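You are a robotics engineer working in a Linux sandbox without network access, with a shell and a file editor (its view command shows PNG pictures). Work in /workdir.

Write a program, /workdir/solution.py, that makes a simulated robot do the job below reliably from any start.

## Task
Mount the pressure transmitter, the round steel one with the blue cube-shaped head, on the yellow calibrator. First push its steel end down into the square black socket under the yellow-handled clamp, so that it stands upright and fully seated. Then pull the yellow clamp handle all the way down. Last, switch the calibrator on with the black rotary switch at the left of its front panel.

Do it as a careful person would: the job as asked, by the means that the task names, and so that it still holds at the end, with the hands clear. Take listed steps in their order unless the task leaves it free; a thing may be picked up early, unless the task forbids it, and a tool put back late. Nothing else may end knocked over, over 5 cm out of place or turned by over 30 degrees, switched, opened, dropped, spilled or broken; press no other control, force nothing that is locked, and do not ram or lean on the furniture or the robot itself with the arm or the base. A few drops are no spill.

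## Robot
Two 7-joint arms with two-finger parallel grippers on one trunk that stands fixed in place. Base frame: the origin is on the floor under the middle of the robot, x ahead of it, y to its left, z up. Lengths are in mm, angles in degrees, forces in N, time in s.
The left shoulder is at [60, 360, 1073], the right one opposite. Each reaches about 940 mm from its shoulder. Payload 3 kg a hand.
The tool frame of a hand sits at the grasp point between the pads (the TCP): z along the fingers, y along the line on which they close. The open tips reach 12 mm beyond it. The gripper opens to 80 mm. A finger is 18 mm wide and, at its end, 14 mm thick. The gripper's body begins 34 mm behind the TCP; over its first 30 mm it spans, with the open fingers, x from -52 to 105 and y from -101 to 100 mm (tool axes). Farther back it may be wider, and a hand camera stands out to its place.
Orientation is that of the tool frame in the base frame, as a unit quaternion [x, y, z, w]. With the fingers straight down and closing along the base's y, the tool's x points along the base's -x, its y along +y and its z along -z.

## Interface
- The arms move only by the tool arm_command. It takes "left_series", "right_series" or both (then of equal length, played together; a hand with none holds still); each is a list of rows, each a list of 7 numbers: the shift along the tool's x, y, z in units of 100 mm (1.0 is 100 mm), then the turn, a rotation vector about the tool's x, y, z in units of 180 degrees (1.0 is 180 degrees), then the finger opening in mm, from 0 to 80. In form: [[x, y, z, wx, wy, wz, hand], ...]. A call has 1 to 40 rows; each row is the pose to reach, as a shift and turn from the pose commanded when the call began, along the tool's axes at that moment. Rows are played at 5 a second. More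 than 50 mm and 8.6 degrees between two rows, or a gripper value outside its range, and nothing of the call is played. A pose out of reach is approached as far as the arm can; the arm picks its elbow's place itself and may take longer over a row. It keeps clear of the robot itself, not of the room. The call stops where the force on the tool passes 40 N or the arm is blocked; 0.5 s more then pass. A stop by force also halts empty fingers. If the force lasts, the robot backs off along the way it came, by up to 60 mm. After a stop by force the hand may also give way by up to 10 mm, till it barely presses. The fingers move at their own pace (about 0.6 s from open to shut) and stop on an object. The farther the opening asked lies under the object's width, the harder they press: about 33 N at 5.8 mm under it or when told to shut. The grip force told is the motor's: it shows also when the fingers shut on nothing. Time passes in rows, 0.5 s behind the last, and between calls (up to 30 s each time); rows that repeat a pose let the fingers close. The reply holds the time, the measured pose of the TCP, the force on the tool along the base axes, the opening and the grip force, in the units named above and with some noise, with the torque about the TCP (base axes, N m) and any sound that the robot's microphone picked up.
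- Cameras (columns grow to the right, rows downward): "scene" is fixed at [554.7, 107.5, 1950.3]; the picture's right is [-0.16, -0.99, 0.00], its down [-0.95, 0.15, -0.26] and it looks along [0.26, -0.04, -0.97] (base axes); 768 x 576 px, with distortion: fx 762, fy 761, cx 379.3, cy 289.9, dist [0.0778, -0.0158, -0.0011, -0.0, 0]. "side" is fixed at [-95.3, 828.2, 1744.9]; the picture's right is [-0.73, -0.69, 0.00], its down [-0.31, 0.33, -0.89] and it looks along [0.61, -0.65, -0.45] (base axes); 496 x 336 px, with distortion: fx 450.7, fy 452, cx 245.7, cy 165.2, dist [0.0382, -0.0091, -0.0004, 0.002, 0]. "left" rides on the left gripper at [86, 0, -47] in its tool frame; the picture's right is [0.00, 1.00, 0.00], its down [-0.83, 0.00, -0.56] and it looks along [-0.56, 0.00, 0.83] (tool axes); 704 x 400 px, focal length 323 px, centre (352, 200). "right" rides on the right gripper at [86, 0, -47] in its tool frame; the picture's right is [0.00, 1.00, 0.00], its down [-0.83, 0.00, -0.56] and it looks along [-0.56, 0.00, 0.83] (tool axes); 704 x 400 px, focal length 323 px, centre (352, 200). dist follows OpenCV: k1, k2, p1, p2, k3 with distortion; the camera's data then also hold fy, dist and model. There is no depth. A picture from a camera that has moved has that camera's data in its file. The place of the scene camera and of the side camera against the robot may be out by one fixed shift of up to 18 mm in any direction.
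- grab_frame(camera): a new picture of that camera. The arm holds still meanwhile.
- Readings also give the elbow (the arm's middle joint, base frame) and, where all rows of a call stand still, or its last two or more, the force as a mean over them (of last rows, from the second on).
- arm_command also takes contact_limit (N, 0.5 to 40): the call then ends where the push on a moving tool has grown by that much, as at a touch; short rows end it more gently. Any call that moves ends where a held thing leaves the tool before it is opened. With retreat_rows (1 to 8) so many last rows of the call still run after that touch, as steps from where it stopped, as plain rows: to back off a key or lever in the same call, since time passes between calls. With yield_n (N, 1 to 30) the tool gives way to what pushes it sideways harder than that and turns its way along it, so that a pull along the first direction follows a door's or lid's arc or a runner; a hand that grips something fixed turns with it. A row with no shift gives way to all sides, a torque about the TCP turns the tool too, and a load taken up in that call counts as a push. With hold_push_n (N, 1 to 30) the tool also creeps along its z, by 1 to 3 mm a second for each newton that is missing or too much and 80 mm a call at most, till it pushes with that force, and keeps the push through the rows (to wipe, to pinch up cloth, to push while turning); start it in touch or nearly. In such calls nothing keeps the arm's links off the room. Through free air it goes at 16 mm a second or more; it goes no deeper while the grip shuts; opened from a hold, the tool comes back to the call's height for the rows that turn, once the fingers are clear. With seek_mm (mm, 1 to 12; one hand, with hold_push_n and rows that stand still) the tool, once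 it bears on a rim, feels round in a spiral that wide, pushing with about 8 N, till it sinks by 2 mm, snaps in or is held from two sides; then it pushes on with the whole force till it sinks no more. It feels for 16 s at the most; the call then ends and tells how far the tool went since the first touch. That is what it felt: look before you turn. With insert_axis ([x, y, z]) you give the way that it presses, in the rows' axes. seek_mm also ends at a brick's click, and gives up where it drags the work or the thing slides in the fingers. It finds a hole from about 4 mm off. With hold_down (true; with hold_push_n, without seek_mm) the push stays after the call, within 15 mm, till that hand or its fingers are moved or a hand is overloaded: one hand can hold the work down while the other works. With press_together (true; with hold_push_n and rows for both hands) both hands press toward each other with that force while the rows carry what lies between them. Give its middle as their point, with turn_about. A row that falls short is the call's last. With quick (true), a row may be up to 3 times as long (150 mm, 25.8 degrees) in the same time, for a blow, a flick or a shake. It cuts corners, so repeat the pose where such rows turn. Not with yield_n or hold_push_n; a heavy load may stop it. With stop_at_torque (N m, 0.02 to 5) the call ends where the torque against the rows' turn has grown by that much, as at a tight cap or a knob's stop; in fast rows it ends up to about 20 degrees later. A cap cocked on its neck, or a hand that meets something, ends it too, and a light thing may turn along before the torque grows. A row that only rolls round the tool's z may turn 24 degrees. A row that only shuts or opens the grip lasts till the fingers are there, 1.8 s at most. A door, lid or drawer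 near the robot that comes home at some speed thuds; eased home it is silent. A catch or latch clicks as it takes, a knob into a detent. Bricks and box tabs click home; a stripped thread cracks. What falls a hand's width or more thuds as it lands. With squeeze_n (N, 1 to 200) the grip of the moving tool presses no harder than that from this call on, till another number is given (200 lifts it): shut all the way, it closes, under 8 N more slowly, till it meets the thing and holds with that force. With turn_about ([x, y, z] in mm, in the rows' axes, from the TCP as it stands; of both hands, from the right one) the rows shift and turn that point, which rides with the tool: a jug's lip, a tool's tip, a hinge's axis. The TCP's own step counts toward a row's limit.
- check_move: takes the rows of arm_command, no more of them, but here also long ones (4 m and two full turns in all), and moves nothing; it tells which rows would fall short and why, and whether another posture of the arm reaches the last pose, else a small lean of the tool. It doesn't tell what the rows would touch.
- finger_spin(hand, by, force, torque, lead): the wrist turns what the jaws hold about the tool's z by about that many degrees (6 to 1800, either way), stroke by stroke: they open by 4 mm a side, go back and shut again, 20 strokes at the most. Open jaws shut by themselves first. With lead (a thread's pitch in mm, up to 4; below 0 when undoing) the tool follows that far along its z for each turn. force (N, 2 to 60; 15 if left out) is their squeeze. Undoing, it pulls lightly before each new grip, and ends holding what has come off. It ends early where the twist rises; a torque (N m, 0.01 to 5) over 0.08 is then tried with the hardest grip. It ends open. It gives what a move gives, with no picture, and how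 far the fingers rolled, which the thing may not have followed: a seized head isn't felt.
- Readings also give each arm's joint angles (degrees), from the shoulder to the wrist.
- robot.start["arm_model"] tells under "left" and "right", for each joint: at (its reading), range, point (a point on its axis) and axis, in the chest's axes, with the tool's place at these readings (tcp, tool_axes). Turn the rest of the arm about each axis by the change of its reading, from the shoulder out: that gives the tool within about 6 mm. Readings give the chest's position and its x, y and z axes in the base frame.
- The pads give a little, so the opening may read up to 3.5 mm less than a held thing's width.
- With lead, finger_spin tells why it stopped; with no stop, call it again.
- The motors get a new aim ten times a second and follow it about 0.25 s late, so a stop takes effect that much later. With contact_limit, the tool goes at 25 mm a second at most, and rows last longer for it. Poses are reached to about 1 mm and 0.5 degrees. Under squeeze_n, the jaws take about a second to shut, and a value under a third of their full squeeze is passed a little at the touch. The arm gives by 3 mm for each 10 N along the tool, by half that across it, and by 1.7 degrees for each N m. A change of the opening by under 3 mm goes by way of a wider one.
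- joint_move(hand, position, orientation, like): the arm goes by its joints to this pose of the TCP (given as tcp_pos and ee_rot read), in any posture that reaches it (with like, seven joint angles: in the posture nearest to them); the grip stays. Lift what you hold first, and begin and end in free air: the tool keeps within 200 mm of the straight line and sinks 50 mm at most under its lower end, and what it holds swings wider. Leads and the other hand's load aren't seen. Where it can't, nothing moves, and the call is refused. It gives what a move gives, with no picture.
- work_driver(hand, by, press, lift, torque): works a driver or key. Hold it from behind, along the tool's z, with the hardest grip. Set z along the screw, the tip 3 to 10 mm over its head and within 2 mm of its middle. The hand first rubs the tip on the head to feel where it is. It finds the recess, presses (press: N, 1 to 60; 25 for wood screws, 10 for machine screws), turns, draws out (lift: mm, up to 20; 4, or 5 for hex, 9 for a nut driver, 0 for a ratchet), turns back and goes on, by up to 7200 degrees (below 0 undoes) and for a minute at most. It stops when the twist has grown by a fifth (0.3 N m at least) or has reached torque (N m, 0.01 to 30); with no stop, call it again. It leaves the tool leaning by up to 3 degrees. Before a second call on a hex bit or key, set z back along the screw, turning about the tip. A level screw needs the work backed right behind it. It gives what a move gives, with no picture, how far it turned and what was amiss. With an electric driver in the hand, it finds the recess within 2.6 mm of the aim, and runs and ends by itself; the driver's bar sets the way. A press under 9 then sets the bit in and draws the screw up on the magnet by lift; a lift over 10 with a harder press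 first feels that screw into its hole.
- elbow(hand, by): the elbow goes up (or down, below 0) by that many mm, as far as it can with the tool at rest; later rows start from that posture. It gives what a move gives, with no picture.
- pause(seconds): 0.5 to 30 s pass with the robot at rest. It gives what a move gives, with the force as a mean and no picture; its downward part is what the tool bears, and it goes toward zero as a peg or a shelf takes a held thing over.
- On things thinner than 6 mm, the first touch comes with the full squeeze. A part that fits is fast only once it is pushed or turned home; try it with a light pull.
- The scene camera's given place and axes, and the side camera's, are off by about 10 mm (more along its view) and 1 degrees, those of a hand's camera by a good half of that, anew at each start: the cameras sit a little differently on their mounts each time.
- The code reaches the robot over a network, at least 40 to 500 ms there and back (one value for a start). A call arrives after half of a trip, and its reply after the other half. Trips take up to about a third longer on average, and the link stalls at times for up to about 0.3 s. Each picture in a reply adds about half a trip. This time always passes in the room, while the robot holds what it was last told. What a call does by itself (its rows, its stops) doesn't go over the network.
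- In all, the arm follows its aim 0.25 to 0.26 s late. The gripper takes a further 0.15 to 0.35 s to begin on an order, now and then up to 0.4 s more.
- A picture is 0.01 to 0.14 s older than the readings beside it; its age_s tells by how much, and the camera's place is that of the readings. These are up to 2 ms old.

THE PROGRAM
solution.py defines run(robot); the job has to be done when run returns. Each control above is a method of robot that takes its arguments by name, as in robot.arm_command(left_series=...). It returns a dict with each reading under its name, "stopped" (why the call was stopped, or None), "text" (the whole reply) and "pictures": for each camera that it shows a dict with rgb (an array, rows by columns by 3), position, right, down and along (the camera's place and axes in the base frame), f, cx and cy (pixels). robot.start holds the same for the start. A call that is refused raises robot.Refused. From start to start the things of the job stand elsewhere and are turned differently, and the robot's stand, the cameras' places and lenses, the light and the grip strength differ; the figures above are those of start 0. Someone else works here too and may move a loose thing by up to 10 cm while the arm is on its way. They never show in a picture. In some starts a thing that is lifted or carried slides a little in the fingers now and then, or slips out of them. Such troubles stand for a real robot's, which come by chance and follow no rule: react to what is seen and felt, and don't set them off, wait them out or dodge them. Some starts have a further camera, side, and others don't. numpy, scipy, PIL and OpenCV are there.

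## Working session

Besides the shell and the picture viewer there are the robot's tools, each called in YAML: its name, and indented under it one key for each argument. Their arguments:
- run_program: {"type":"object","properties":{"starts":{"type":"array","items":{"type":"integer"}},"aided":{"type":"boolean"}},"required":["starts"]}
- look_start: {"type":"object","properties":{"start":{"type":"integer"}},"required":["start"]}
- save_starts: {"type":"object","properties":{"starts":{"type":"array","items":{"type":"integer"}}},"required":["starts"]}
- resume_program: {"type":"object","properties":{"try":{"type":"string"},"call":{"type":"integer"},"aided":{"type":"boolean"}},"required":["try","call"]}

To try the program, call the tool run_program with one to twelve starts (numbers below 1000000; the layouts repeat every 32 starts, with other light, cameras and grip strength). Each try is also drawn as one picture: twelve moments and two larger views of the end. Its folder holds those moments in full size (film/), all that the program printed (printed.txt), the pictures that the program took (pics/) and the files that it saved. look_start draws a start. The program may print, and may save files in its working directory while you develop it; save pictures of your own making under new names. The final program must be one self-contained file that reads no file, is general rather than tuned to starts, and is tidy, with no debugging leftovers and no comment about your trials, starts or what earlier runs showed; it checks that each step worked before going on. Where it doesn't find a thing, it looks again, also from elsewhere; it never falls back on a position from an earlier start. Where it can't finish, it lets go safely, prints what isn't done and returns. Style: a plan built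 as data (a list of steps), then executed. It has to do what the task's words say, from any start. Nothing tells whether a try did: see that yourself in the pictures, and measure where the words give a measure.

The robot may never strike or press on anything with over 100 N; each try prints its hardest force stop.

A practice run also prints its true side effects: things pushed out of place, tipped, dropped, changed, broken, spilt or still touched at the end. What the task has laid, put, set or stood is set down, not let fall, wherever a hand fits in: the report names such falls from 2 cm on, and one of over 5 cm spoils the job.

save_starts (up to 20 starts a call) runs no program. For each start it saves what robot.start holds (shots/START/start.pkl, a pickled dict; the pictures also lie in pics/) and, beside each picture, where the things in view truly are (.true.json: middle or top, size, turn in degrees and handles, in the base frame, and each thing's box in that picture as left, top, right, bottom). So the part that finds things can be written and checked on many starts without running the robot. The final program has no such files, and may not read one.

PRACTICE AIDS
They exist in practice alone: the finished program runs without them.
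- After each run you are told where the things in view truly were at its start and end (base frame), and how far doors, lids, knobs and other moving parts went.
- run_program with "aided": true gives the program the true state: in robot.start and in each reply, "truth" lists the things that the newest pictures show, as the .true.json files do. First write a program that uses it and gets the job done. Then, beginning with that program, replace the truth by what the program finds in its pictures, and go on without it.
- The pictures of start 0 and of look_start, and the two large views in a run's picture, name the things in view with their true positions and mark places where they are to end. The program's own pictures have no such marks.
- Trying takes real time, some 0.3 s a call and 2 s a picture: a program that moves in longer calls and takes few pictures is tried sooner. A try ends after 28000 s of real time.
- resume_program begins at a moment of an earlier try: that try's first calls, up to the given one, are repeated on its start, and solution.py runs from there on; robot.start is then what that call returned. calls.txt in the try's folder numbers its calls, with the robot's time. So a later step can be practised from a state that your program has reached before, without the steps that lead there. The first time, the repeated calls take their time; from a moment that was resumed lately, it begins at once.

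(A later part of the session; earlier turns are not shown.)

run_program:
  starts: [869495,724898,420896,848017,755780,899574,973229,494250,825308,739858,398749]

```text
start 869495: the program ran to its end; ended at 184 s after 99 calls; force stops 0; side effects: none; picture: runs/032_start869495/film.png
truly, at the start (base frame, mm): pressure transmitter middle [523.0, 199.0, 898.0], turned 162.0 degrees; transmitter port top [757.0, 233.0, 862.0], turned -45.0 degrees; transmitter clamp middle [806.0, 283.0, 1100.0], turned to 85.0 degrees (shut 0.0, open 85.0); loop calibrator power switch middle [795.0, 377.0, 895.0], turned to -0.0 degrees (shut 0.0, open 70.0); register clamp middle [573.0, 530.0, 1050.0], turned to 85.0 degrees (shut 0.0, open 85.0); register clamp head middle [547.0, 504.0, 1020.0], slid to -0.0 (shut 0.0, open 9.0); coil test contact head middle [406.0, 703.0, 1062.0], slid to -0.0 (shut 0.0, open 9.0); coil test contact middle [430.0, 727.0, 1082.0], turned to 85.0 degrees (shut 0.0, open 85.0)
truly, at the end (base frame, mm): pressure transmitter middle [757.0, 234.0, 910.0], turned 135.0 degrees; transmitter port top [757.0, 233.0, 862.0], turned -45.0 degrees; transmitter clamp middle [738.0, 214.0, 1011.0], turned to 0.0 degrees (shut 0.0, open 85.0); loop calibrator power switch middle [795.0, 377.0, 895.0], turned to 70.0 degrees (shut 0.0, open 70.0); register clamp middle [573.0, 530.0, 1050.0], turned to 85.0 degrees (shut 0.0, open 85.0); register clamp head middle [547.0, 504.0, 1020.0], slid to -0.0 (shut 0.0, open 9.0)
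truly, parts that move: transmitter clamp turns from 0 (shut) to 85 (open) degrees: 85 at the start, -0 to 85 on the way, 0 at the end; loop calibrator power switch turns from 0 (shut) to 70 (open) degrees: -0 at the start, -0 to 70 on the way, 70 at the end; register clamp turns from 0 (shut) to 85 (open) degrees: 85 at the start, 85 to 85 on the way, 85 at the end; register clamp head slides from 0 (shut) to 9 (open) mm: -0 at the start, -0 to -0 on the way, -0 at the end; coil test contact head slides from 0 (shut) to 9 (open) mm: -0 at the start, -0 to -0 on the way, -0 at the end; coil test contact turns from 0 (shut) to 85 (open) degrees: 85 at the start, 85 to 85 on the way, 85 at the end; transmitter clamp head slides from 0 (shut) to 9 (open) mm: -0 at the start, -0 to 4 on the way, 4 at the end; register drive spindle slides from -1 (shut) to 17 (open) mm: 0 at the start, 0 to 0 on the way, 0 at the end
Done: the transmitter is seated and clamped, and the calibrator is on.

start 724898: the program ran to its end; ended at 191 s after 101 calls; force stops 0; side effects: none; picture: runs/032_start724898/film.png
truly, at the start (base frame, mm): pressure transmitter middle [674.0, 177.0, 898.0], turned -147.0 degrees; transmitter port top [757.0, 233.0, 862.0], turned -45.0 degrees; transmitter clamp middle [806.0, 283.0, 1100.0], turned to 85.0 degrees (shut 0.0, open 85.0); loop calibrator power switch middle [795.0, 377.0, 895.0], turned to -0.0 degrees (shut 0.0, open 70.0); register clamp middle [573.0, 530.0, 1050.0], turned to 85.0 degrees (shut 0.0, open 85.0); register clamp head middle [547.0, 504.0, 1020.0], slid to -0.0 (shut 0.0, open 9.0); coil test contact head middle [406.0, 703.0, 1062.0], slid to -0.0 (shut 0.0, open 9.0); coil test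 contact middle [430.0, 727.0, 1082.0], turned to 85.0 degrees (shut 0.0, open 85.0); meter register middle [730.0, 658.0, 1623.0], turned -43.0 degrees
truly, at the end (base frame, mm): pressure transmitter middle [757.0, 233.0, 910.0], turned -136.0 degrees; transmitter port top [757.0, 233.0, 862.0], turned -45.0 degrees; transmitter clamp middle [738.0, 214.0, 1011.0], turned to 0.0 degrees (shut 0.0, open 85.0); loop calibrator power switch middle [795.0, 377.0, 895.0], turned to 70.0 degrees (shut 0.0, open 70.0); register clamp middle [573.0, 530.0, 1050.0], turned to 85.0 degrees (shut 0.0, open 85.0); register clamp head middle [547.0, 504.0, 1020.0], slid to -0.0 (shut 0.0, open 9.0); coil test contact head middle [406.0, 703.0, 1062.0], slid to -0.0 (shut 0.0, open 9.0); coil test contact middle [430.0, 727.0, 1082.0], turned to 85.0 degrees (shut 0.0, open 85.0)
truly, parts that move: transmitter clamp turns from 0 (shut) to 85 (open) degrees: 85 at the start, -0 to 85 on the way, 0 at the end; loop calibrator power switch turns from 0 (shut) to 70 (open) degrees: -0 at the start, -0 to 70 on the way, 70 at the end; register clamp turns from 0 (shut) to 85 (open) degrees: 85 at the start, 85 to 85 on the way, 85 at the end; register clamp head slides from 0 (shut) to 9 (open) mm: -0 at the start, -0 to -0 on the way, -0 at the end; coil test contact head slides from 0 (shut) to 9 (open) mm: -0 at the start, -0 to -0 on the way, -0 at the end; coil test contact turns from 0 (shut) to 85 (open) degrees: 85 at the start, 85 to 85 on the way, 85 at the end; transmitter clamp head slides from 0 (shut) to 9 (open) mm: -0 at the start, -0 to 4 on the way, 4 at the end; loop pressure dial turns from 0 (shut) to 180 (open) degrees: -0 at the start, -0 to -0 on the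 way, -0 at the end
Done: the transmitter is seated and clamped, and the calibrator is on.

start 420896: the program ran to its end; ended at 150 s after 91 calls; force stops 0; side effects: none; picture: runs/032_start420896/film.png
truly, at the start (base frame, mm): pressure transmitter middle [811.0, 102.0, 898.0], turned -108.0 degrees; transmitter port top [898.0, 92.0, 862.0], turned -45.0 degrees; transmitter clamp middle [948.0, 141.0, 1100.0], turned to 85.0 degrees (shut 0.0, open 85.0); loop calibrator power switch middle [936.0, 236.0, 895.0], turned to -0.0 degrees (shut 0.0, open 70.0); register clamp middle [714.0, 389.0, 1050.0], turned to 85.0 degrees (shut 0.0, open 85.0); register clamp head middle [688.0, 363.0, 1020.0], slid to -0.0 (shut 0.0, open 9.0); coil test contact head middle [548.0, 562.0, 1062.0], slid to -0.0 (shut 0.0, open 9.0); coil test contact middle [572.0, 586.0, 1082.0], turned to 85.0 degrees (shut 0.0, open 85.0)
truly, at the end (base frame, mm): pressure transmitter middle [898.0, 91.0, 910.0], turned -150.0 degrees; transmitter port top [898.0, 92.0, 862.0], turned -45.0 degrees; transmitter clamp middle [879.0, 73.0, 1011.0], turned to 0.0 degrees (shut 0.0, open 85.0); loop calibrator power switch middle [936.0, 236.0, 895.0], turned to 70.0 degrees (shut 0.0, open 70.0); coil test contact head middle [548.0, 562.0, 1062.0], slid to -0.0 (shut 0.0, open 9.0); coil test contact middle [572.0, 586.0, 1082.0], turned to 85.0 degrees (shut 0.0, open 85.0)
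truly, parts that move: transmitter clamp turns from 0 (shut) to 85 (open) degrees: 85 at the start, -0 to 85 on the way, 0 at the end; loop calibrator power switch turns from 0 (shut) to 70 (open) degrees: -0 at the start, -0 to 70 on the way, 70 at the end; register clamp turns from 0 (shut) to 85 (open) degrees: 85 at the start, 85 to 85 on the way, 85 at the end; register clamp head slides from 0 (shut) to 9 (open) mm: -0 at the start, -0 to -0 on the way, -0 at the end; coil test contact head slides from 0 (shut) to 9 (open) mm: -0 at the start, -0 to -0 on the way, -0 at the end; coil test contact turns from 0 (shut) to 85 (open) degrees: 85 at the start, 85 to 85 on the way, 85 at the end; transmitter clamp head slides from 0 (shut) to 9 (open) mm: -0 at the start, -0 to 4 on the way, 3.9 at the end; register drive spindle slides from -1 (shut) to 17 (open) mm: 0 at the start, 0 to 0 on the way, 0 at the end
Done: the transmitter is seated and clamped, and the calibrator is on.

start 848017: the program ran to its end; ended at 155 s after 92 calls; force stops 0; side effects: none; picture: runs/032_start848017/film.png
truly, at the start (base frame, mm): pressure transmitter middle [840.0, 49.0, 898.0], turned -127.0 degrees; transmitter port top [898.0, 92.0, 862.0], turned -45.0 degrees; transmitter clamp middle [948.0, 141.0, 1100.0], turned to 85.0 degrees (shut 0.0, open 85.0); loop calibrator power switch middle [936.0, 236.0, 895.0], turned to -0.0 degrees (shut 0.0, open 70.0); coil test contact head middle [548.0, 562.0, 1062.0], slid to -0.0 (shut 0.0, open 9.0); coil test contact middle [572.0, 586.0, 1082.0], turned to 85.0 degrees (shut 0.0, open 85.0); register clamp middle [714.0, 389.0, 1050.0], turned to 85.0 degrees (shut 0.0, open 85.0); register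 clamp head middle [688.0, 363.0, 1020.0], slid to -0.0 (shut 0.0, open 9.0)
truly, at the end (base frame, mm): pressure transmitter middle [899.0, 92.0, 910.0], turned -150.0 degrees; transmitter port top [898.0, 92.0, 862.0], turned -45.0 degrees; transmitter clamp middle [879.0, 73.0, 1011.0], turned to 0.0 degrees (shut 0.0, open 85.0); loop calibrator power switch middle [936.0, 236.0, 895.0], turned to 70.0 degrees (shut 0.0, open 70.0); coil test contact head middle [548.0, 562.0, 1062.0], slid to -0.0 (shut 0.0, open 9.0); coil test contact middle [572.0, 586.0, 1082.0], turned to 85.0 degrees (shut 0.0, open 85.0)
truly, parts that move: transmitter clamp turns from 0 (shut) to 85 (open) degrees: 85 at the start, -0 to 85 on the way, 0 at the end; loop calibrator power switch turns from 0 (shut) to 70 (open) degrees: -0 at the start, -0 to 70 on the way, 70 at the end; coil test contact head slides from 0 (shut) to 9 (open) mm: -0 at the start, -0 to -0 on the way, -0 at the end; coil test contact turns from 0 (shut) to 85 (open) degrees: 85 at the start, 85 to 85 on the way, 85 at the end; register clamp turns from 0 (shut) to 85 (open) degrees: 85 at the start, 85 to 85 on the way, 85 at the end; register clamp head slides from 0 (shut) to 9 (open) mm: -0 at the start, -0 to -0 on the way, -0 at the end; transmitter clamp head slides from 0 (shut) to 9 (open) mm: -0 at the start, -0 to 4 on the way, 3.9 at the end; register drive spindle slides from -1 (shut) to 17 (open) mm: 0 at the start, 0 to 0 on the way, 0 at the end
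Done: the transmitter is seated and clamped, and the calibrator is on.

start 755780: the program ran to its end; ended at 237 s after 116 calls; force stops 0; side effects: none; picture: runs/032_start755780/film.png
truly, at the start (base frame, mm): pressure transmitter middle [469.0, 233.0, 898.0], turned 135.0 degrees; transmitter port top [757.0, 233.0, 862.0], turned -45.0 degrees; transmitter clamp middle [806.0, 283.0, 1100.0], turned to 85.0 degrees (shut 0.0, open 85.0); loop calibrator power switch middle [795.0, 377.0, 895.0], turned to -0.0 degrees (shut 0.0, open 70.0); register clamp middle [573.0, 530.0, 1050.0], turned to 85.0 degrees (shut 0.0, open 85.0); register clamp head middle [547.0, 504.0, 1020.0], slid to -0.0 (shut 0.0, open 9.0); coil test contact head middle [406.0, 703.0, 1062.0], slid to -0.0 (shut 0.0, open 9.0)
truly, at the end (base frame, mm): pressure transmitter middle [757.0, 234.0, 910.0], turned 135.0 degrees; transmitter port top [757.0, 233.0, 862.0], turned -45.0 degrees; transmitter clamp middle [738.0, 214.0, 1011.0], turned to 0.0 degrees (shut 0.0, open 85.0); loop calibrator power switch middle [795.0, 377.0, 895.0], turned to 70.0 degrees (shut 0.0, open 70.0); register clamp middle [573.0, 530.0, 1050.0], turned to 85.0 degrees (shut 0.0, open 85.0)
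truly, parts that move: transmitter clamp turns from 0 (shut) to 85 (open) degrees: 85 at the start, -0 to 85 on the way, 0 at the end; loop calibrator power switch turns from 0 (shut) to 70 (open) degrees: -0 at the start, -0 to 70 on the way, 70 at the end; register clamp turns from 0 (shut) to 85 (open) degrees: 85 at the start, 85 to 85 on the way, 85 at the end; register clamp head slides from 0 (shut) to 9 (open) mm: -0 at the start, -0 to -0 on the way, -0 at the end; coil test contact head slides from 0 (shut) to 9 (open) mm: -0 at the start, -0 to -0 on the way, -0 at the end; transmitter clamp head slides from 0 (shut) to 9 (open) mm: -0 at the start, -0 to 4 on the way, 4 at the end; loop pressure dial turns from 0 (shut) to 180 (open) degrees: -0 at the start, -0 to -0 on the way, -0 at the end; register drive spindle slides from -1 (shut) to 17 (open) mm: 0 at the start, 0 to 0 on the way, 0 at the end
Done: the transmitter is seated and clamped, and the calibrator is on.

start 899574: the program ran to its end; ended at 166 s after 98 calls; force stops 0; side effects: none; picture: runs/032_start899574/film.png
truly, at the start (base frame, mm): pressure transmitter middle [438.0, 455.0, 898.0], turned 21.0 degrees; transmitter port top [721.0, 269.0, 862.0], turned -45.0 degrees; transmitter clamp middle [771.0, 318.0, 1100.0], turned to 85.0 degrees (shut 0.0, open 85.0); loop calibrator power switch middle [759.0, 413.0, 895.0], turned to -0.0 degrees (shut 0.0, open 70.0); register clamp middle [537.0, 566.0, 1050.0], turned to 85.0 degrees (shut 0.0, open 85.0); register clamp head middle [511.0, 539.0, 1020.0], slid to -0.0 (shut 0.0, open 9.0)
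truly, at the end (base frame, mm): pressure transmitter middle [721.0, 268.0, 910.0], turned -45.0 degrees; transmitter port top [721.0, 269.0, 862.0], turned -45.0 degrees; transmitter clamp middle [702.0, 250.0, 1011.0], turned to 0.0 degrees (shut 0.0, open 85.0); loop calibrator power switch middle [759.0, 413.0, 895.0], turned to 70.0 degrees (shut 0.0, open 70.0); register clamp middle [537.0, 566.0, 1050.0], turned to 85.0 degrees (shut 0.0, open 85.0); register clamp head middle [511.0, 539.0, 1020.0], slid to -0.0 (shut 0.0, open 9.0); coil test contact head middle [371.0, 738.0, 1062.0], slid to -0.0 (shut 0.0, open 9.0); coil test contact middle [395.0, 763.0, 1082.0], turned to 85.0 degrees (shut 0.0, open 85.0)
truly, parts that move: transmitter clamp turns from 0 (shut) to 85 (open) degrees: 85 at the start, -0 to 85 on the way, 0 at the end; loop calibrator power switch turns from 0 (shut) to 70 (open) degrees: -0 at the start, -0 to 70 on the way, 70 at the end; register clamp turns from 0 (shut) to 85 (open) degrees: 85 at the start, 85 to 85 on the way, 85 at the end; register clamp head slides from 0 (shut) to 9 (open) mm: -0 at the start, -0 to -0 on the way, -0 at the end; transmitter clamp head slides from 0 (shut) to 9 (open) mm: -0 at the start, -0 to 4 on the way, 4 at the end; loop pressure dial turns from 0 (shut) to 180 (open) degrees: -0 at the start, -0 to -0 on the way, -0 at the end; register drive spindle slides from -1 (shut) to 17 (open) mm: 0 at the start, 0 to 0 on the way, 0 at the end; register run button slides from 0 (shut) to 4 (open) mm: -0 at the start, -0 to -0 on the way, -0 at the end
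Done: the transmitter is seated and clamped, and the calibrator is on.

start 973229: the program ran to its end; ended at 251 s after 129 calls; force stops 0; side effects: none; picture: runs/032_start973229/film.png
truly, at the start (base frame, mm): pressure transmitter middle [773.0, -324.0, 898.0], turned 132.0 degrees; transmitter port top [700.0, -170.0, 862.0], turned -90.0 degrees; transmitter clamp middle [770.0, -170.0, 1100.0], turned to 85.0 degrees (shut 0.0, open 85.0); loop calibrator power switch middle [829.0, -95.0, 895.0], turned to -0.0 degrees (shut 0.0, open 70.0)
truly, at the end (base frame, mm): pressure transmitter middle [699.0, -171.0, 910.0], turned 90.0 degrees; transmitter port top [700.0, -170.0, 862.0], turned -90.0 degrees; transmitter clamp middle [673.0, -170.0, 1011.0], turned to 0.0 degrees (shut 0.0, open 85.0); loop calibrator power switch middle [829.0, -95.0, 895.0], turned to 70.0 degrees (shut 0.0, open 70.0)
truly, parts that move: transmitter clamp turns from 0 (shut) to 85 (open) degrees: 85 at the start, -0 to 85 on the way, 0 at the end; loop calibrator power switch turns from 0 (shut) to 70 (open) degrees: -0 at the start, -0 to 70 on the way, 70 at the end; transmitter clamp head slides from 0 (shut) to 9 (open) mm: -0 at the start, -0 to 4 on the way, 4 at the end; loop pressure dial turns from 0 (shut) to 180 (open) degrees: -0 at the start, -0 to -0 on the way, -0 at the end; logger read button slides from 0 (shut) to 4 (open) mm: -0 at the start, -0 to -0 on the way, -0 at the end; register clamp head slides from 0 (shut) to 9 (open) mm: -0 at the start, -0 to -0 on the way, -0 at the end; register clamp turns from 0 (shut) to 85 (open) degrees: 85 at the start, 85 to 85 on the way, 85 at the end; register run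 button slides from 0 (shut) to 4 (open) mm: -0 at the start, -0 to -0 on the way, -0 at the end
Done: the transmitter is seated and clamped, and the calibrator is on.

start 494250: the program ran to its end; ended at 174 s after 103 calls; force stops 0; side effects: none; picture: runs/032_start494250/film.png
truly, at the start (base frame, mm): pressure transmitter middle [611.0, 231.0, 898.0], turned -119.0 degrees; transmitter port top [757.0, 233.0, 862.0], turned -45.0 degrees; transmitter clamp middle [806.0, 283.0, 1100.0], turned to 85.0 degrees (shut 0.0, open 85.0); loop calibrator power switch middle [795.0, 377.0, 895.0], turned to -0.0 degrees (shut 0.0, open 70.0); register clamp middle [573.0, 530.0, 1050.0], turned to 85.0 degrees (shut 0.0, open 85.0); register clamp head middle [547.0, 504.0, 1020.0], slid to -0.0 (shut 0.0, open 9.0); transmitter clamp head middle [782.0, 259.0, 1070.0], slid to -0.0 (shut 0.0, open 9.0); coil test contact head middle [406.0, 703.0, 1062.0], slid to -0.0 (shut 0.0, open 9.0); coil test contact middle [430.0, 727.0, 1082.0], turned to 85.0 degrees (shut 0.0, open 85.0)
truly, at the end (base frame, mm): pressure transmitter middle [758.0, 234.0, 910.0], turned -134.0 degrees; transmitter port top [757.0, 233.0, 862.0], turned -45.0 degrees; transmitter clamp middle [738.0, 214.0, 1011.0], turned to 0.0 degrees (shut 0.0, open 85.0); loop calibrator power switch middle [795.0, 377.0, 895.0], turned to 70.0 degrees (shut 0.0, open 70.0); register clamp middle [573.0, 530.0, 1050.0], turned to 85.0 degrees (shut 0.0, open 85.0); register clamp head middle [547.0, 504.0, 1020.0], slid to -0.0 (shut 0.0, open 9.0); coil test contact head middle [406.0, 703.0, 1062.0], slid to -0.0 (shut 0.0, open 9.0); coil test contact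 middle [430.0, 727.0, 1082.0], turned to 85.0 degrees (shut 0.0, open 85.0)
truly, parts that move: transmitter clamp turns from 0 (shut) to 85 (open) degrees: 85 at the start, -0 to 85 on the way, 0 at the end; loop calibrator power switch turns from 0 (shut) to 70 (open) degrees: -0 at the start, -0 to 70 on the way, 70 at the end; register clamp turns from 0 (shut) to 85 (open) degrees: 85 at the start, 85 to 85 on the way, 85 at the end; register clamp head slides from 0 (shut) to 9 (open) mm: -0 at the start, -0 to -0 on the way, -0 at the end; transmitter clamp head slides from 0 (shut) to 9 (open) mm: -0 at the start, -0 to 4 on the way, 4 at the end; coil test contact head slides from 0 (shut) to 9 (open) mm: -0 at the start, -0 to -0 on the way, -0 at the end; coil test contact turns from 0 (shut) to 85 (open) degrees: 85 at the start, 85 to 85 on the way, 85 at the end; loop pressure dial turns from 0 (shut) to 180 (open) degrees: -0 at the start, -0 to -0 on the way, -0 at the end
Done: the transmitter is seated and clamped, and the calibrator is on.

start 825308: the program ran to its end; ended at 171 s after 100 calls; force stops 0; side effects: none; picture: runs/032_start825308/film.png
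truly, at the start (base frame, mm): pressure transmitter middle [399.0, 571.0, 898.0], turned -109.0 degrees; transmitter port top [370.0, 700.0, 862.0], turned 0.0 degrees; transmitter clamp middle [370.0, 770.0, 1100.0], turned to 85.0 degrees (shut 0.0, open 85.0); loop calibrator power switch middle [295.0, 829.0, 895.0], turned to -0.0 degrees (shut 0.0, open 70.0); transmitter clamp head middle [370.0, 736.0, 1070.0], slid to -0.0 (shut 0.0, open 9.0)
truly, at the end (base frame, mm): pressure transmitter middle [370.0, 701.0, 910.0], turned -180.0 degrees; transmitter port top [370.0, 700.0, 862.0], turned 0.0 degrees; transmitter clamp middle [370.0, 673.0, 1011.0], turned to 0.0 degrees (shut 0.0, open 85.0); loop calibrator power switch middle [295.0, 829.0, 895.0], turned to 70.0 degrees (shut 0.0, open 70.0)
truly, parts that move: transmitter clamp turns from 0 (shut) to 85 (open) degrees: 85 at the start, -0 to 85 on the way, 0 at the end; loop calibrator power switch turns from 0 (shut) to 70 (open) degrees: -0 at the start, -0 to 70 on the way, 70 at the end; transmitter clamp head slides from 0 (shut) to 9 (open) mm: -0 at the start, -0 to 4 on the way, 4 at the end; register clamp head slides from 0 (shut) to 9 (open) mm: -0 at the start, -0 to -0 on the way, -0 at the end; register clamp turns from 0 (shut) to 85 (open) degrees: 85 at the start, 85 to 85 on the way, 85 at the end; loop pressure dial turns from 0 (shut) to 180 (open) degrees: -0 at the start, -0 to -0 on the way, -0 at the end; register drive spindle slides from -1 (shut) to 17 (open) mm: 0 at the start, 0 to 0 on the way, 0 at the end; register run button slides from 0 (shut) to 4 (open) mm: -0 at the start, -0 to -0 on the way, -0 at the end
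Done: the transmitter is seated and clamped, and the calibrator is on.

start 739858: the program ran to its end; ended at 207 s after 96 calls; force stops 0; side effects: none; picture: runs/032_start739858/film.png
truly, at the start (base frame, mm): pressure transmitter middle [617.0, 91.0, 898.0], turned -155.0 degrees; transmitter port top [757.0, 233.0, 862.0], turned -45.0 degrees; transmitter clamp middle [806.0, 283.0, 1100.0], turned to 85.0 degrees (shut 0.0, open 85.0); loop calibrator power switch middle [795.0, 377.0, 895.0], turned to -0.0 degrees (shut 0.0, open 70.0); register clamp middle [573.0, 530.0, 1050.0], turned to 85.0 degrees (shut 0.0, open 85.0); register clamp head middle [547.0, 504.0, 1020.0], slid to -0.0 (shut 0.0, open 9.0); coil test contact middle [430.0, 727.0, 1082.0], turned to 85.0 degrees (shut 0.0, open 85.0); coil test contact head middle [406.0, 703.0, 1062.0], slid to -0.0 (shut 0.0, open 9.0)
truly, at the end (base frame, mm): pressure transmitter middle [757.0, 234.0, 910.0], turned -45.0 degrees; transmitter port top [757.0, 233.0, 862.0], turned -45.0 degrees; transmitter clamp middle [738.0, 214.0, 1011.0], turned to 0.0 degrees (shut 0.0, open 85.0); loop calibrator power switch middle [795.0, 377.0, 895.0], turned to 70.0 degrees (shut 0.0, open 70.0); register clamp middle [573.0, 530.0, 1050.0], turned to 85.0 degrees (shut 0.0, open 85.0); coil test contact middle [430.0, 727.0, 1082.0], turned to 85.0 degrees (shut 0.0, open 85.0)
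truly, parts that move: transmitter clamp turns from 0 (shut) to 85 (open) degrees: 85 at the start, -0 to 85 on the way, 0 at the end; loop calibrator power switch turns from 0 (shut) to 70 (open) degrees: -0 at the start, -0 to 70 on the way, 70 at the end; register clamp turns from 0 (shut) to 85 (open) degrees: 85 at the start, 85 to 85 on the way, 85 at the end; register clamp head slides from 0 (shut) to 9 (open) mm: -0 at the start, -0 to -0 on the way, -0 at the end; coil test contact turns from 0 (shut) to 85 (open) degrees: 85 at the start, 85 to 85 on the way, 85 at the end; coil test contact head slides from 0 (shut) to 9 (open) mm: -0 at the start, -0 to -0 on the way, -0 at the end; transmitter clamp head slides from 0 (shut) to 9 (open) mm: -0 at the start, -0 to 4 on the way, 4 at the end; register drive spindle slides from -1 (shut) to 17 (open) mm: 0 at the start, 0 to 0 on the way, 0 at the end
Done: the transmitter is seated and clamped, and the calibrator is on.

start 398749: the program ran to its end; ended at 190 s after 109 calls; force stops 0; side effects: none; picture: runs/032_start398749/film.png
truly, at the start (base frame, mm): pressure transmitter middle [680.0, -238.0, 898.0], turned 39.0 degrees; transmitter port top [750.0, -120.0, 862.0], turned -90.0 degrees; transmitter clamp middle [820.0, -120.0, 1100.0], turned to 85.0 degrees (shut 0.0, open 85.0); loop calibrator power switch middle [879.0, -45.0, 895.0], turned to -0.0 degrees (shut 0.0, open 70.0); register clamp head middle [793.0, 220.0, 1020.0], slid to -0.0 (shut 0.0, open 9.0); register clamp middle [830.0, 220.0, 1050.0], turned to 85.0 degrees (shut 0.0, open 85.0)
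truly, at the end (base frame, mm): pressure transmitter middle [750.0, -121.0, 910.0], turned 89.0 degrees; transmitter port top [750.0, -120.0, 862.0], turned -90.0 degrees; transmitter clamp middle [723.0, -120.0, 1011.0], turned to 0.0 degrees (shut 0.0, open 85.0); loop calibrator power switch middle [879.0, -45.0, 895.0], turned to 70.0 degrees (shut 0.0, open 70.0)
truly, parts that move: transmitter clamp turns from 0 (shut) to 85 (open) degrees: 85 at the start, -0 to 85 on the way, 0 at the end; loop calibrator power switch turns from 0 (shut) to 70 (open) degrees: -0 at the start, -0 to 70 on the way, 70 at the end; register clamp head slides from 0 (shut) to 9 (open) mm: -0 at the start, -0 to -0 on the way, -0 at the end; register clamp turns from 0 (shut) to 85 (open) degrees: 85 at the start, 85 to 85 on the way, 85 at the end; transmitter clamp head slides from 0 (shut) to 9 (open) mm: -0 at the start, -0 to 4 on the way, 4 at the end; loop pressure dial turns from 0 (shut) to 180 (open) degrees: -0 at the start, -0 to -0 on the way, -0 at the end; logger read button slides from 0 (shut) to 4 (open) mm: -0 at the start, -0 to -0 on the way, -0 at the end; register run button slides from 0 (shut) to 4 (open) mm: -0 at the start, -0 to -0 on the way, -0 at the end
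Done: the transmitter is seated and clamped, and the calibrator is on.
```

run_program:
  starts: [344814,941670,568647,959184,678627,948897,351525,828763,845737,464446]

```text
start 344814: the program ran to its end; ended at 195 s after 105 calls; force stops 0; side effects: none; picture: runs/033_start344814/film.png
truly, at the start (base frame, mm): pressure transmitter middle [661.0, 387.0, 898.0], turned -3.0 degrees; transmitter port top [757.0, 233.0, 862.0], turned -45.0 degrees; transmitter clamp middle [806.0, 283.0, 1100.0], turned to 85.0 degrees (shut 0.0, open 85.0); loop calibrator power switch middle [795.0, 377.0, 895.0], turned to -0.0 degrees (shut 0.0, open 70.0); register clamp middle [573.0, 530.0, 1050.0], turned to 85.0 degrees (shut 0.0, open 85.0); register clamp head middle [547.0, 504.0, 1020.0], slid to -0.0 (shut 0.0, open 9.0); transmitter clamp head middle [782.0, 259.0, 1070.0], slid to -0.0 (shut 0.0, open 9.0)
truly, at the end (base frame, mm): pressure transmitter middle [757.0, 234.0, 910.0], turned -45.0 degrees; transmitter port top [757.0, 233.0, 862.0], turned -45.0 degrees; transmitter clamp middle [738.0, 214.0, 1011.0], turned to 0.0 degrees (shut 0.0, open 85.0); loop calibrator power switch middle [795.0, 377.0, 895.0], turned to 70.0 degrees (shut 0.0, open 70.0); register clamp middle [573.0, 530.0, 1050.0], turned to 85.0 degrees (shut 0.0, open 85.0); register clamp head middle [547.0, 504.0, 1020.0], slid to -0.0 (shut 0.0, open 9.0); coil test contact middle [430.0, 727.0, 1082.0], turned to 85.0 degrees (shut 0.0, open 85.0)
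truly, parts that move: transmitter clamp turns from 0 (shut) to 85 (open) degrees: 85 at the start, -0 to 85 on the way, 0 at the end; loop calibrator power switch turns from 0 (shut) to 70 (open) degrees: -0 at the start, -0 to 70 on the way, 70 at the end; register clamp turns from 0 (shut) to 85 (open) degrees: 85 at the start, 85 to 85 on the way, 85 at the end; register clamp head slides from 0 (shut) to 9 (open) mm: -0 at the start, -0 to -0 on the way, -0 at the end; transmitter clamp head slides from 0 (shut) to 9 (open) mm: -0 at the start, -0 to 4 on the way, 4 at the end; loop pressure dial turns from 0 (shut) to 180 (open) degrees: -0 at the start, -0 to -0 on the way, -0 at the end; register run button slides from 0 (shut) to 4 (open) mm: -0 at the start, -0 to -0 on the way, -0 at the end; register drive spindle slides from -1 (shut) to 17 (open) mm: 0 at the start, 0 to 0 on the way, 0 at the end
Done: the transmitter is seated and clamped, and the calibrator is on.

start 941670: the program ran to its end; ended at 161 s after 94 calls; force stops 0; side effects: none; picture: runs/033_start941670/film.png
truly, at the start (base frame, mm): pressure transmitter middle [865.0, -16.0, 898.0], turned 43.0 degrees; transmitter port top [898.0, 92.0, 862.0], turned -45.0 degrees; transmitter clamp middle [948.0, 141.0, 1100.0], turned to 85.0 degrees (shut 0.0, open 85.0); loop calibrator power switch middle [936.0, 236.0, 895.0], turned to -0.0 degrees (shut 0.0, open 70.0)
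truly, at the end (base frame, mm): pressure transmitter middle [897.0, 92.0, 910.0], turned 119.0 degrees; transmitter port top [898.0, 92.0, 862.0], turned -45.0 degrees; transmitter clamp middle [879.0, 73.0, 1011.0], turned to 0.0 degrees (shut 0.0, open 85.0); loop calibrator power switch middle [936.0, 236.0, 895.0], turned to 69.8 degrees (shut 0.0, open 70.0); coil test contact head middle [548.0, 562.0, 1062.0], slid to -0.0 (shut 0.0, open 9.0); coil test contact middle [572.0, 586.0, 1082.0], turned to 85.0 degrees (shut 0.0, open 85.0)
truly, parts that move: transmitter clamp turns from 0 (shut) to 85 (open) degrees: 85 at the start, -0 to 85 on the way, 0 at the end; loop calibrator power switch turns from 0 (shut) to 70 (open) degrees: -0 at the start, -0 to 69.8 on the way, 69.8 at the end; register clamp head slides from 0 (shut) to 9 (open) mm: -0 at the start, -0 to -0 on the way, -0 at the end; register clamp turns from 0 (shut) to 85 (open) degrees: 85 at the start, 85 to 85 on the way, 85 at the end; transmitter clamp head slides from 0 (shut) to 9 (open) mm: -0 at the start, -0 to 4.2 on the way, 4 at the end; loop pressure dial turns from 0 (shut) to 180 (open) degrees: -0 at the start, -0 to -0 on the way, -0 at the end; register drive spindle slides from -1 (shut) to 17 (open) mm: 0 at the start, 0 to 0 on the way, 0 at the end; register run button slides from 0 (shut) to 4 (open) mm: -0 at the start, -0 to -0 on the way, -0 at the end
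Done: the transmitter is seated and clamped, and the calibrator is on.

start 568647: the program ran to its end; ended at 172 s after 93 calls; force stops 0; side effects: none; picture: runs/033_start568647/film.png
truly, at the start (base frame, mm): pressure transmitter middle [838.0, 146.0, 898.0], turned -117.0 degrees; transmitter port top [792.0, 198.0, 862.0], turned -45.0 degrees; transmitter clamp middle [841.0, 247.0, 1100.0], turned to 85.0 degrees (shut 0.0, open 85.0); loop calibrator power switch middle [830.0, 342.0, 895.0], turned to -0.0 degrees (shut 0.0, open 70.0); register clamp middle [608.0, 495.0, 1050.0], turned to 85.0 degrees (shut 0.0, open 85.0); register clamp head middle [582.0, 469.0, 1020.0], slid to -0.0 (shut 0.0, open 9.0); coil test contact head middle [441.0, 668.0, 1062.0], slid to -0.0 (shut 0.0, open 9.0); coil test contact middle [466.0, 692.0, 1082.0], turned to 85.0 degrees (shut 0.0, open 85.0)
truly, at the end (base frame, mm): pressure transmitter middle [793.0, 198.0, 910.0], turned -136.0 degrees; transmitter port top [792.0, 198.0, 862.0], turned -45.0 degrees; transmitter clamp middle [773.0, 179.0, 1011.0], turned to 0.0 degrees (shut 0.0, open 85.0); loop calibrator power switch middle [830.0, 342.0, 895.0], turned to 70.0 degrees (shut 0.0, open 70.0); coil test contact head middle [441.0, 668.0, 1062.0], slid to -0.0 (shut 0.0, open 9.0); coil test contact middle [466.0, 692.0, 1082.0], turned to 85.0 degrees (shut 0.0, open 85.0); register clamp middle [608.0, 495.0, 1050.0], turned to 85.0 degrees (shut 0.0, open 85.0); register clamp head middle [582.0, 469.0, 1020.0], slid to -0.0 (shut 0.0, open 9.0)
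truly, parts that move: transmitter clamp turns from 0 (shut) to 85 (open) degrees: 85 at the start, 0 to 85 on the way, 0 at the end; loop calibrator power switch turns from 0 (shut) to 70 (open) degrees: -0 at the start, -0 to 70 on the way, 70 at the end; register clamp turns from 0 (shut) to 85 (open) degrees: 85 at the start, 85 to 85 on the way, 85 at the end; register clamp head slides from 0 (shut) to 9 (open) mm: -0 at the start, -0 to -0 on the way, -0 at the end; coil test contact head slides from 0 (shut) to 9 (open) mm: -0 at the start, -0 to -0 on the way, -0 at the end; coil test contact turns from 0 (shut) to 85 (open) degrees: 85 at the start, 85 to 85 on the way, 85 at the end; transmitter clamp head slides from 0 (shut) to 9 (open) mm: -0 at the start, -0 to 4 on the way, 4 at the end; register drive spindle slides from -1 (shut) to 17 (open) mm: 0 at the start, 0 to 0 on the way, 0 at the end
Done: the transmitter is seated and clamped, and the calibrator is on.

start 959184: the program ran to its end; ended at 183 s after 103 calls; force stops 0; side effects: none; picture: runs/033_start959184/film.png
truly, at the start (base frame, mm): pressure transmitter middle [890.0, -23.0, 898.0], turned 129.0 degrees; transmitter port top [898.0, 92.0, 862.0], turned -45.0 degrees; transmitter clamp middle [947.0, 141.0, 1100.0], turned to 85.0 degrees (shut 0.0, open 85.0); loop calibrator power switch middle [936.0, 236.0, 895.0], turned to -0.0 degrees (shut 0.0, open 70.0); register clamp middle [714.0, 389.0, 1050.0], turned to 85.0 degrees (shut 0.0, open 85.0); register clamp head middle [688.0, 363.0, 1020.0], slid to -0.0 (shut 0.0, open 9.0); coil test contact head middle [548.0, 562.0, 1062.0], slid to -0.0 (shut 0.0, open 9.0); coil test contact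 middle [572.0, 586.0, 1082.0], turned to 85.0 degrees (shut 0.0, open 85.0); meter register middle [524.0, 270.0, 873.0], turned -39.0 degrees
truly, at the end (base frame, mm): pressure transmitter middle [898.0, 91.0, 910.0], turned -150.0 degrees; transmitter port top [898.0, 92.0, 862.0], turned -45.0 degrees; transmitter clamp middle [879.0, 73.0, 1011.0], turned to -0.0 degrees (shut 0.0, open 85.0); loop calibrator power switch middle [936.0, 236.0, 895.0], turned to 69.9 degrees (shut 0.0, open 70.0); coil test contact head middle [548.0, 562.0, 1062.0], slid to -0.0 (shut 0.0, open 9.0); coil test contact middle [572.0, 586.0, 1082.0], turned to 85.0 degrees (shut 0.0, open 85.0)
truly, parts that move: transmitter clamp turns from 0 (shut) to 85 (open) degrees: 85 at the start, 0 to 85 on the way, -0 at the end; loop calibrator power switch turns from 0 (shut) to 70 (open) degrees: -0 at the start, -0 to 69.9 on the way, 69.9 at the end; register clamp turns from 0 (shut) to 85 (open) degrees: 85 at the start, 85 to 85 on the way, 85 at the end; register clamp head slides from 0 (shut) to 9 (open) mm: -0 at the start, -0 to -0 on the way, -0 at the end; coil test contact head slides from 0 (shut) to 9 (open) mm: -0 at the start, -0 to -0 on the way, -0 at the end; coil test contact turns from 0 (shut) to 85 (open) degrees: 85 at the start, 85 to 85 on the way, 85 at the end; transmitter clamp head slides from 0 (shut) to 9 (open) mm: -0 at the start, -0 to 4.2 on the way, 4 at the end; register drive spindle slides from -1 (shut) to 17 (open) mm: 0 at the start, 0 to 0 on the way, 0 at the end
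Done: the transmitter is seated and clamped, and the calibrator is on.

start 678627: the program ran to its end; ended at 204 s after 104 calls; force stops 0; side effects: none; picture: runs/033_start678627/film.png
truly, at the start (base frame, mm): pressure transmitter middle [595.0, 109.0, 898.0], turned -133.0 degrees; transmitter port top [792.0, 198.0, 862.0], turned -45.0 degrees; transmitter clamp middle [841.0, 247.0, 1100.0], turned to 85.0 degrees (shut 0.0, open 85.0); loop calibrator power switch middle [830.0, 342.0, 895.0], turned to -0.0 degrees (shut 0.0, open 70.0)
truly, at the end (base frame, mm): pressure transmitter middle [794.0, 198.0, 910.0], turned -74.0 degrees; transmitter port top [792.0, 198.0, 862.0], turned -45.0 degrees; transmitter clamp middle [773.0, 179.0, 1011.0], turned to 0.0 degrees (shut 0.0, open 85.0); loop calibrator power switch middle [830.0, 342.0, 895.0], turned to 70.0 degrees (shut 0.0, open 70.0); coil test contact head middle [441.0, 668.0, 1062.0], slid to -0.0 (shut 0.0, open 9.0); coil test contact middle [466.0, 692.0, 1082.0], turned to 85.0 degrees (shut 0.0, open 85.0); register clamp middle [608.0, 495.0, 1050.0], turned to 85.0 degrees (shut 0.0, open 85.0); register clamp head middle [582.0, 469.0, 1020.0], slid to -0.0 (shut 0.0, open 9.0)
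truly, parts that move: transmitter clamp turns from 0 (shut) to 85 (open) degrees: 85 at the start, -0 to 85 on the way, 0 at the end; loop calibrator power switch turns from 0 (shut) to 70 (open) degrees: -0 at the start, -0 to 70 on the way, 70 at the end; register clamp turns from 0 (shut) to 85 (open) degrees: 85 at the start, 85 to 85 on the way, 85 at the end; register clamp head slides from 0 (shut) to 9 (open) mm: -0 at the start, -0 to -0 on the way, -0 at the end; transmitter clamp head slides from 0 (shut) to 9 (open) mm: -0 at the start, -0 to 4 on the way, 4 at the end; loop pressure dial turns from 0 (shut) to 180 (open) degrees: -0 at the start, -0 to -0 on the way, -0 at the end; register drive spindle slides from -1 (shut) to 17 (open) mm: 0 at the start, 0 to 0 on the way, 0 at the end; register run button slides from 0 (shut) to 4 (open) mm: -0 at the start, -0 to -0 on the way, -0 at the end
Done: the transmitter is seated and clamped, and the calibrator is on.

start 948897: the program ran to its end; ended at 167 s after 95 calls; force stops 0; side effects: none; picture: runs/033_start948897/film.png
truly, at the start (base frame, mm): pressure transmitter middle [699.0, 48.0, 898.0], turned -105.0 degrees; transmitter port top [898.0, 92.0, 862.0], turned -45.0 degrees; transmitter clamp middle [948.0, 141.0, 1100.0], turned to 85.0 degrees (shut 0.0, open 85.0); loop calibrator power switch middle [936.0, 236.0, 895.0], turned to -0.0 degrees (shut 0.0, open 70.0); register clamp middle [714.0, 389.0, 1050.0], turned to 85.0 degrees (shut 0.0, open 85.0); register clamp head middle [688.0, 363.0, 1020.0], slid to -0.0 (shut 0.0, open 9.0); coil test contact head middle [548.0, 562.0, 1062.0], slid to -0.0 (shut 0.0, open 9.0); coil test contact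 middle [572.0, 586.0, 1082.0], turned to 85.0 degrees (shut 0.0, open 85.0)
truly, at the end (base frame, mm): pressure transmitter middle [899.0, 91.0, 910.0], turned -60.0 degrees; transmitter port top [898.0, 92.0, 862.0], turned -45.0 degrees; transmitter clamp middle [879.0, 73.0, 1011.0], turned to 0.0 degrees (shut 0.0, open 85.0); loop calibrator power switch middle [936.0, 236.0, 895.0], turned to 70.0 degrees (shut 0.0, open 70.0); coil test contact head middle [548.0, 562.0, 1062.0], slid to -0.0 (shut 0.0, open 9.0); coil test contact middle [572.0, 586.0, 1082.0], turned to 85.0 degrees (shut 0.0, open 85.0)
truly, parts that move: transmitter clamp turns from 0 (shut) to 85 (open) degrees: 85 at the start, -0 to 85 on the way, 0 at the end; loop calibrator power switch turns from 0 (shut) to 70 (open) degrees: -0 at the start, -0 to 70 on the way, 70 at the end; register clamp turns from 0 (shut) to 85 (open) degrees: 85 at the start, 85 to 85 on the way, 85 at the end; register clamp head slides from 0 (shut) to 9 (open) mm: -0 at the start, -0 to -0 on the way, -0 at the end; coil test contact head slides from 0 (shut) to 9 (open) mm: -0 at the start, -0 to -0 on the way, -0 at the end; coil test contact turns from 0 (shut) to 85 (open) degrees: 85 at the start, 85 to 85 on the way, 85 at the end; transmitter clamp head slides from 0 (shut) to 9 (open) mm: -0 at the start, -0 to 4 on the way, 4 at the end; register drive spindle slides from -1 (shut) to 17 (open) mm: 0 at the start, 0 to 0 on the way, 0 at the end
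Done: the transmitter is seated and clamped, and the calibrator is on.

start 351525: the program ran to its end; ended at 205 s after 109 calls; force stops 0; side effects: none; picture: runs/033_start351525/film.png
truly, at the start (base frame, mm): pressure transmitter middle [766.0, 8.0, 898.0], turned -77.0 degrees; transmitter port top [800.0, -70.0, 862.0], turned -90.0 degrees; transmitter clamp middle [870.0, -70.0, 1100.0], turned to 85.0 degrees (shut 0.0, open 85.0); loop calibrator power switch middle [929.0, 5.0, 895.0], turned to -0.0 degrees (shut 0.0, open 70.0)
truly, at the end (base frame, mm): pressure transmitter middle [799.0, -70.0, 910.0], turned -87.0 degrees; transmitter port top [800.0, -70.0, 862.0], turned -90.0 degrees; transmitter clamp middle [773.0, -70.0, 1011.0], turned to 0.0 degrees (shut 0.0, open 85.0); loop calibrator power switch middle [929.0, 5.0, 895.0], turned to 70.0 degrees (shut 0.0, open 70.0)
truly, parts that move: transmitter clamp turns from 0 (shut) to 85 (open) degrees: 85 at the start, -0 to 85 on the way, 0 at the end; loop calibrator power switch turns from 0 (shut) to 70 (open) degrees: -0 at the start, -0 to 70 on the way, 70 at the end; transmitter clamp head slides from 0 (shut) to 9 (open) mm: -0 at the start, -0 to 4 on the way, 4 at the end; loop pressure dial turns from 0 (shut) to 180 (open) degrees: -0 at the start, -0 to -0 on the way, -0 at the end; logger read button slides from 0 (shut) to 4 (open) mm: -0 at the start, -0 to -0 on the way, -0 at the end; register clamp head slides from 0 (shut) to 9 (open) mm: -0 at the start, -0 to -0 on the way, -0 at the end; register clamp turns from 0 (shut) to 85 (open) degrees: 85 at the start, 85 to 85 on the way, 85 at the end; register run button slides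 from 0 (shut) to 4 (open) mm: -0 at the start, -0 to -0 on the way, -0 at the end
Done: the transmitter is seated and clamped, and the calibrator is on.

start 828763: the program ran to its end; ended at 194 s after 110 calls; force stops 0; side effects: none; picture: runs/033_start828763/film.png
truly, at the start (base frame, mm): pressure transmitter middle [773.0, -392.0, 898.0], turned -154.0 degrees; transmitter port top [750.0, -220.0, 862.0], turned -90.0 degrees; transmitter clamp middle [820.0, -220.0, 1100.0], turned to 85.0 degrees (shut 0.0, open 85.0); loop calibrator power switch middle [879.0, -145.0, 895.0], turned to -0.0 degrees (shut 0.0, open 70.0); transmitter clamp head middle [786.0, -220.0, 1070.0], slid to -0.0 (shut 0.0, open 9.0)
truly, at the end (base frame, mm): pressure transmitter middle [751.0, -221.0, 910.0], turned -152.0 degrees; transmitter port top [750.0, -220.0, 862.0], turned -90.0 degrees; transmitter clamp middle [723.0, -220.0, 1011.0], turned to 0.0 degrees (shut 0.0, open 85.0); loop calibrator power switch middle [879.0, -145.0, 895.0], turned to 70.0 degrees (shut 0.0, open 70.0)
truly, parts that move: transmitter clamp turns from 0 (shut) to 85 (open) degrees: 85 at the start, -0 to 85 on the way, 0 at the end; loop calibrator power switch turns from 0 (shut) to 70 (open) degrees: -0 at the start, -0 to 70 on the way, 70 at the end; transmitter clamp head slides from 0 (shut) to 9 (open) mm: -0 at the start, -0 to 4 on the way, 4 at the end; loop pressure dial turns from 0 (shut) to 180 (open) degrees: -0 at the start, -0 to -0 on the way, -0 at the end; logger read button slides from 0 (shut) to 4 (open) mm: -0 at the start, -0 to -0 on the way, -0 at the end; register clamp head slides from 0 (shut) to 9 (open) mm: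 -0 at the start, -0 to -0 on the way, -0 at the end; register clamp turns from 0 (shut) to 85 (open) degrees: 85 at the start, 85 to 85 on the way, 85 at the end; register run button slides from 0 (shut) to 4 (open) mm: -0 at the start, -0 to -0 on the way, -0 at the end
Done: the transmitter is seated and clamped, and the calibrator is on.

start 845737: the program ran to its end; ended at 197 s after 101 calls; force stops 0; side effects: none; picture: runs/033_start845737/film.png
truly, at the start (base frame, mm): pressure transmitter middle [645.0, 134.0, 898.0], turned 10.0 degrees; transmitter port top [792.0, 269.0, 862.0], turned -45.0 degrees; transmitter clamp middle [841.0, 318.0, 1100.0], turned to 85.0 degrees (shut 0.0, open 85.0); loop calibrator power switch middle [830.0, 413.0, 895.0], turned to -0.0 degrees (shut 0.0, open 70.0); register clamp middle [608.0, 566.0, 1050.0], turned to 85.0 degrees (shut 0.0, open 85.0); register clamp head middle [582.0, 539.0, 1020.0], slid to -0.0 (shut 0.0, open 9.0)
truly, at the end (base frame, mm): pressure transmitter middle [794.0, 269.0, 910.0], turned -45.0 degrees; transmitter port top [792.0, 269.0, 862.0], turned -45.0 degrees; transmitter clamp middle [773.0, 249.0, 1011.0], turned to 0.0 degrees (shut 0.0, open 85.0); loop calibrator power switch middle [830.0, 413.0, 895.0], turned to 70.0 degrees (shut 0.0, open 70.0); register clamp middle [608.0, 566.0, 1050.0], turned to 85.0 degrees (shut 0.0, open 85.0); register clamp head middle [582.0, 539.0, 1020.0], slid to -0.0 (shut 0.0, open 9.0)
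truly, parts that move: transmitter clamp turns from 0 (shut) to 85 (open) degrees: 85 at the start, -0 to 85 on the way, 0 at the end; loop calibrator power switch turns from 0 (shut) to 70 (open) degrees: -0 at the start, -0 to 70 on the way, 70 at the end; register clamp turns from 0 (shut) to 85 (open) degrees: 85 at the start, 85 to 85 on the way, 85 at the end; register clamp head slides from 0 (shut) to 9 (open) mm: -0 at the start, -0 to -0 on the way, -0 at the end; transmitter clamp head slides from 0 (shut) to 9 (open) mm: -0 at the start, -0 to 4 on the way, 4 at the end; loop pressure dial turns from 0 (shut) to 180 (open) degrees: -0 at the start, -0 to -0 on the way, -0 at the end; register run button slides from 0 (shut) to 4 (open) mm: -0 at the start, -0 to -0 on the way, -0 at the end; register drive spindle slides from -1 (shut) to 17 (open) mm: 0 at the start, 0 to 0 on the way, 0 at the end
Done: the transmitter is seated and clamped, and the calibrator is on.

start 464446: the program ran to its end; ended at 215 s after 104 calls; force stops 0; side effects: none; picture: runs/033_start464446/film.png
truly, at the start (base frame, mm): pressure transmitter middle [712.0, 1.0, 898.0], turned -135.0 degrees; transmitter port top [757.0, 233.0, 862.0], turned -45.0 degrees; transmitter clamp middle [806.0, 283.0, 1100.0], turned to 85.0 degrees (shut 0.0, open 85.0); loop calibrator power switch middle [795.0, 377.0, 895.0], turned to -0.0 degrees (shut 0.0, open 70.0); register clamp middle [573.0, 530.0, 1050.0], turned to 85.0 degrees (shut 0.0, open 85.0); register clamp head middle [547.0, 504.0, 1020.0], slid to -0.0 (shut 0.0, open 9.0); transmitter clamp head middle [782.0, 259.0, 1070.0], slid to -0.0 (shut 0.0, open 9.0)
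truly, at the end (base frame, mm): pressure transmitter middle [757.0, 233.0, 910.0], turned -45.0 degrees; transmitter port top [757.0, 233.0, 862.0], turned -45.0 degrees; transmitter clamp middle [738.0, 214.0, 1011.0], turned to 0.0 degrees (shut 0.0, open 85.0); loop calibrator power switch middle [795.0, 377.0, 895.0], turned to 70.0 degrees (shut 0.0, open 70.0); register clamp middle [573.0, 530.0, 1050.0], turned to 85.0 degrees (shut 0.0, open 85.0); register clamp head middle [547.0, 504.0, 1020.0], slid to -0.0 (shut 0.0, open 9.0)
truly, parts that move: transmitter clamp turns from 0 (shut) to 85 (open) degrees: 85 at the start, -0 to 85 on the way, 0 at the end; loop calibrator power switch turns from 0 (shut) to 70 (open) degrees: -0 at the start, -0 to 70 on the way, 70 at the end; register clamp turns from 0 (shut) to 85 (open) degrees: 85 at the start, 85 to 85 on the way, 85 at the end; register clamp head slides from 0 (shut) to 9 (open) mm: -0 at the start, -0 to -0 on the way, -0 at the end; transmitter clamp head slides from 0 (shut) to 9 (open) mm: -0 at the start, -0 to 4 on the way, 4 at the end; loop pressure dial turns from 0 (shut) to 180 (open) degrees: -0 at the start, -0 to -0 on the way, -0 at the end; register drive spindle slides from -1 (shut) to 17 (open) mm: 0 at the start, 0 to 0 on the way, 0 at the end; register run button slides from 0 (shut) to 4 (open) mm: -0 at the start, -0 to -0 on the way, -0 at the end
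Done: the transmitter is seated and clamped, and the calibrator is on.
```

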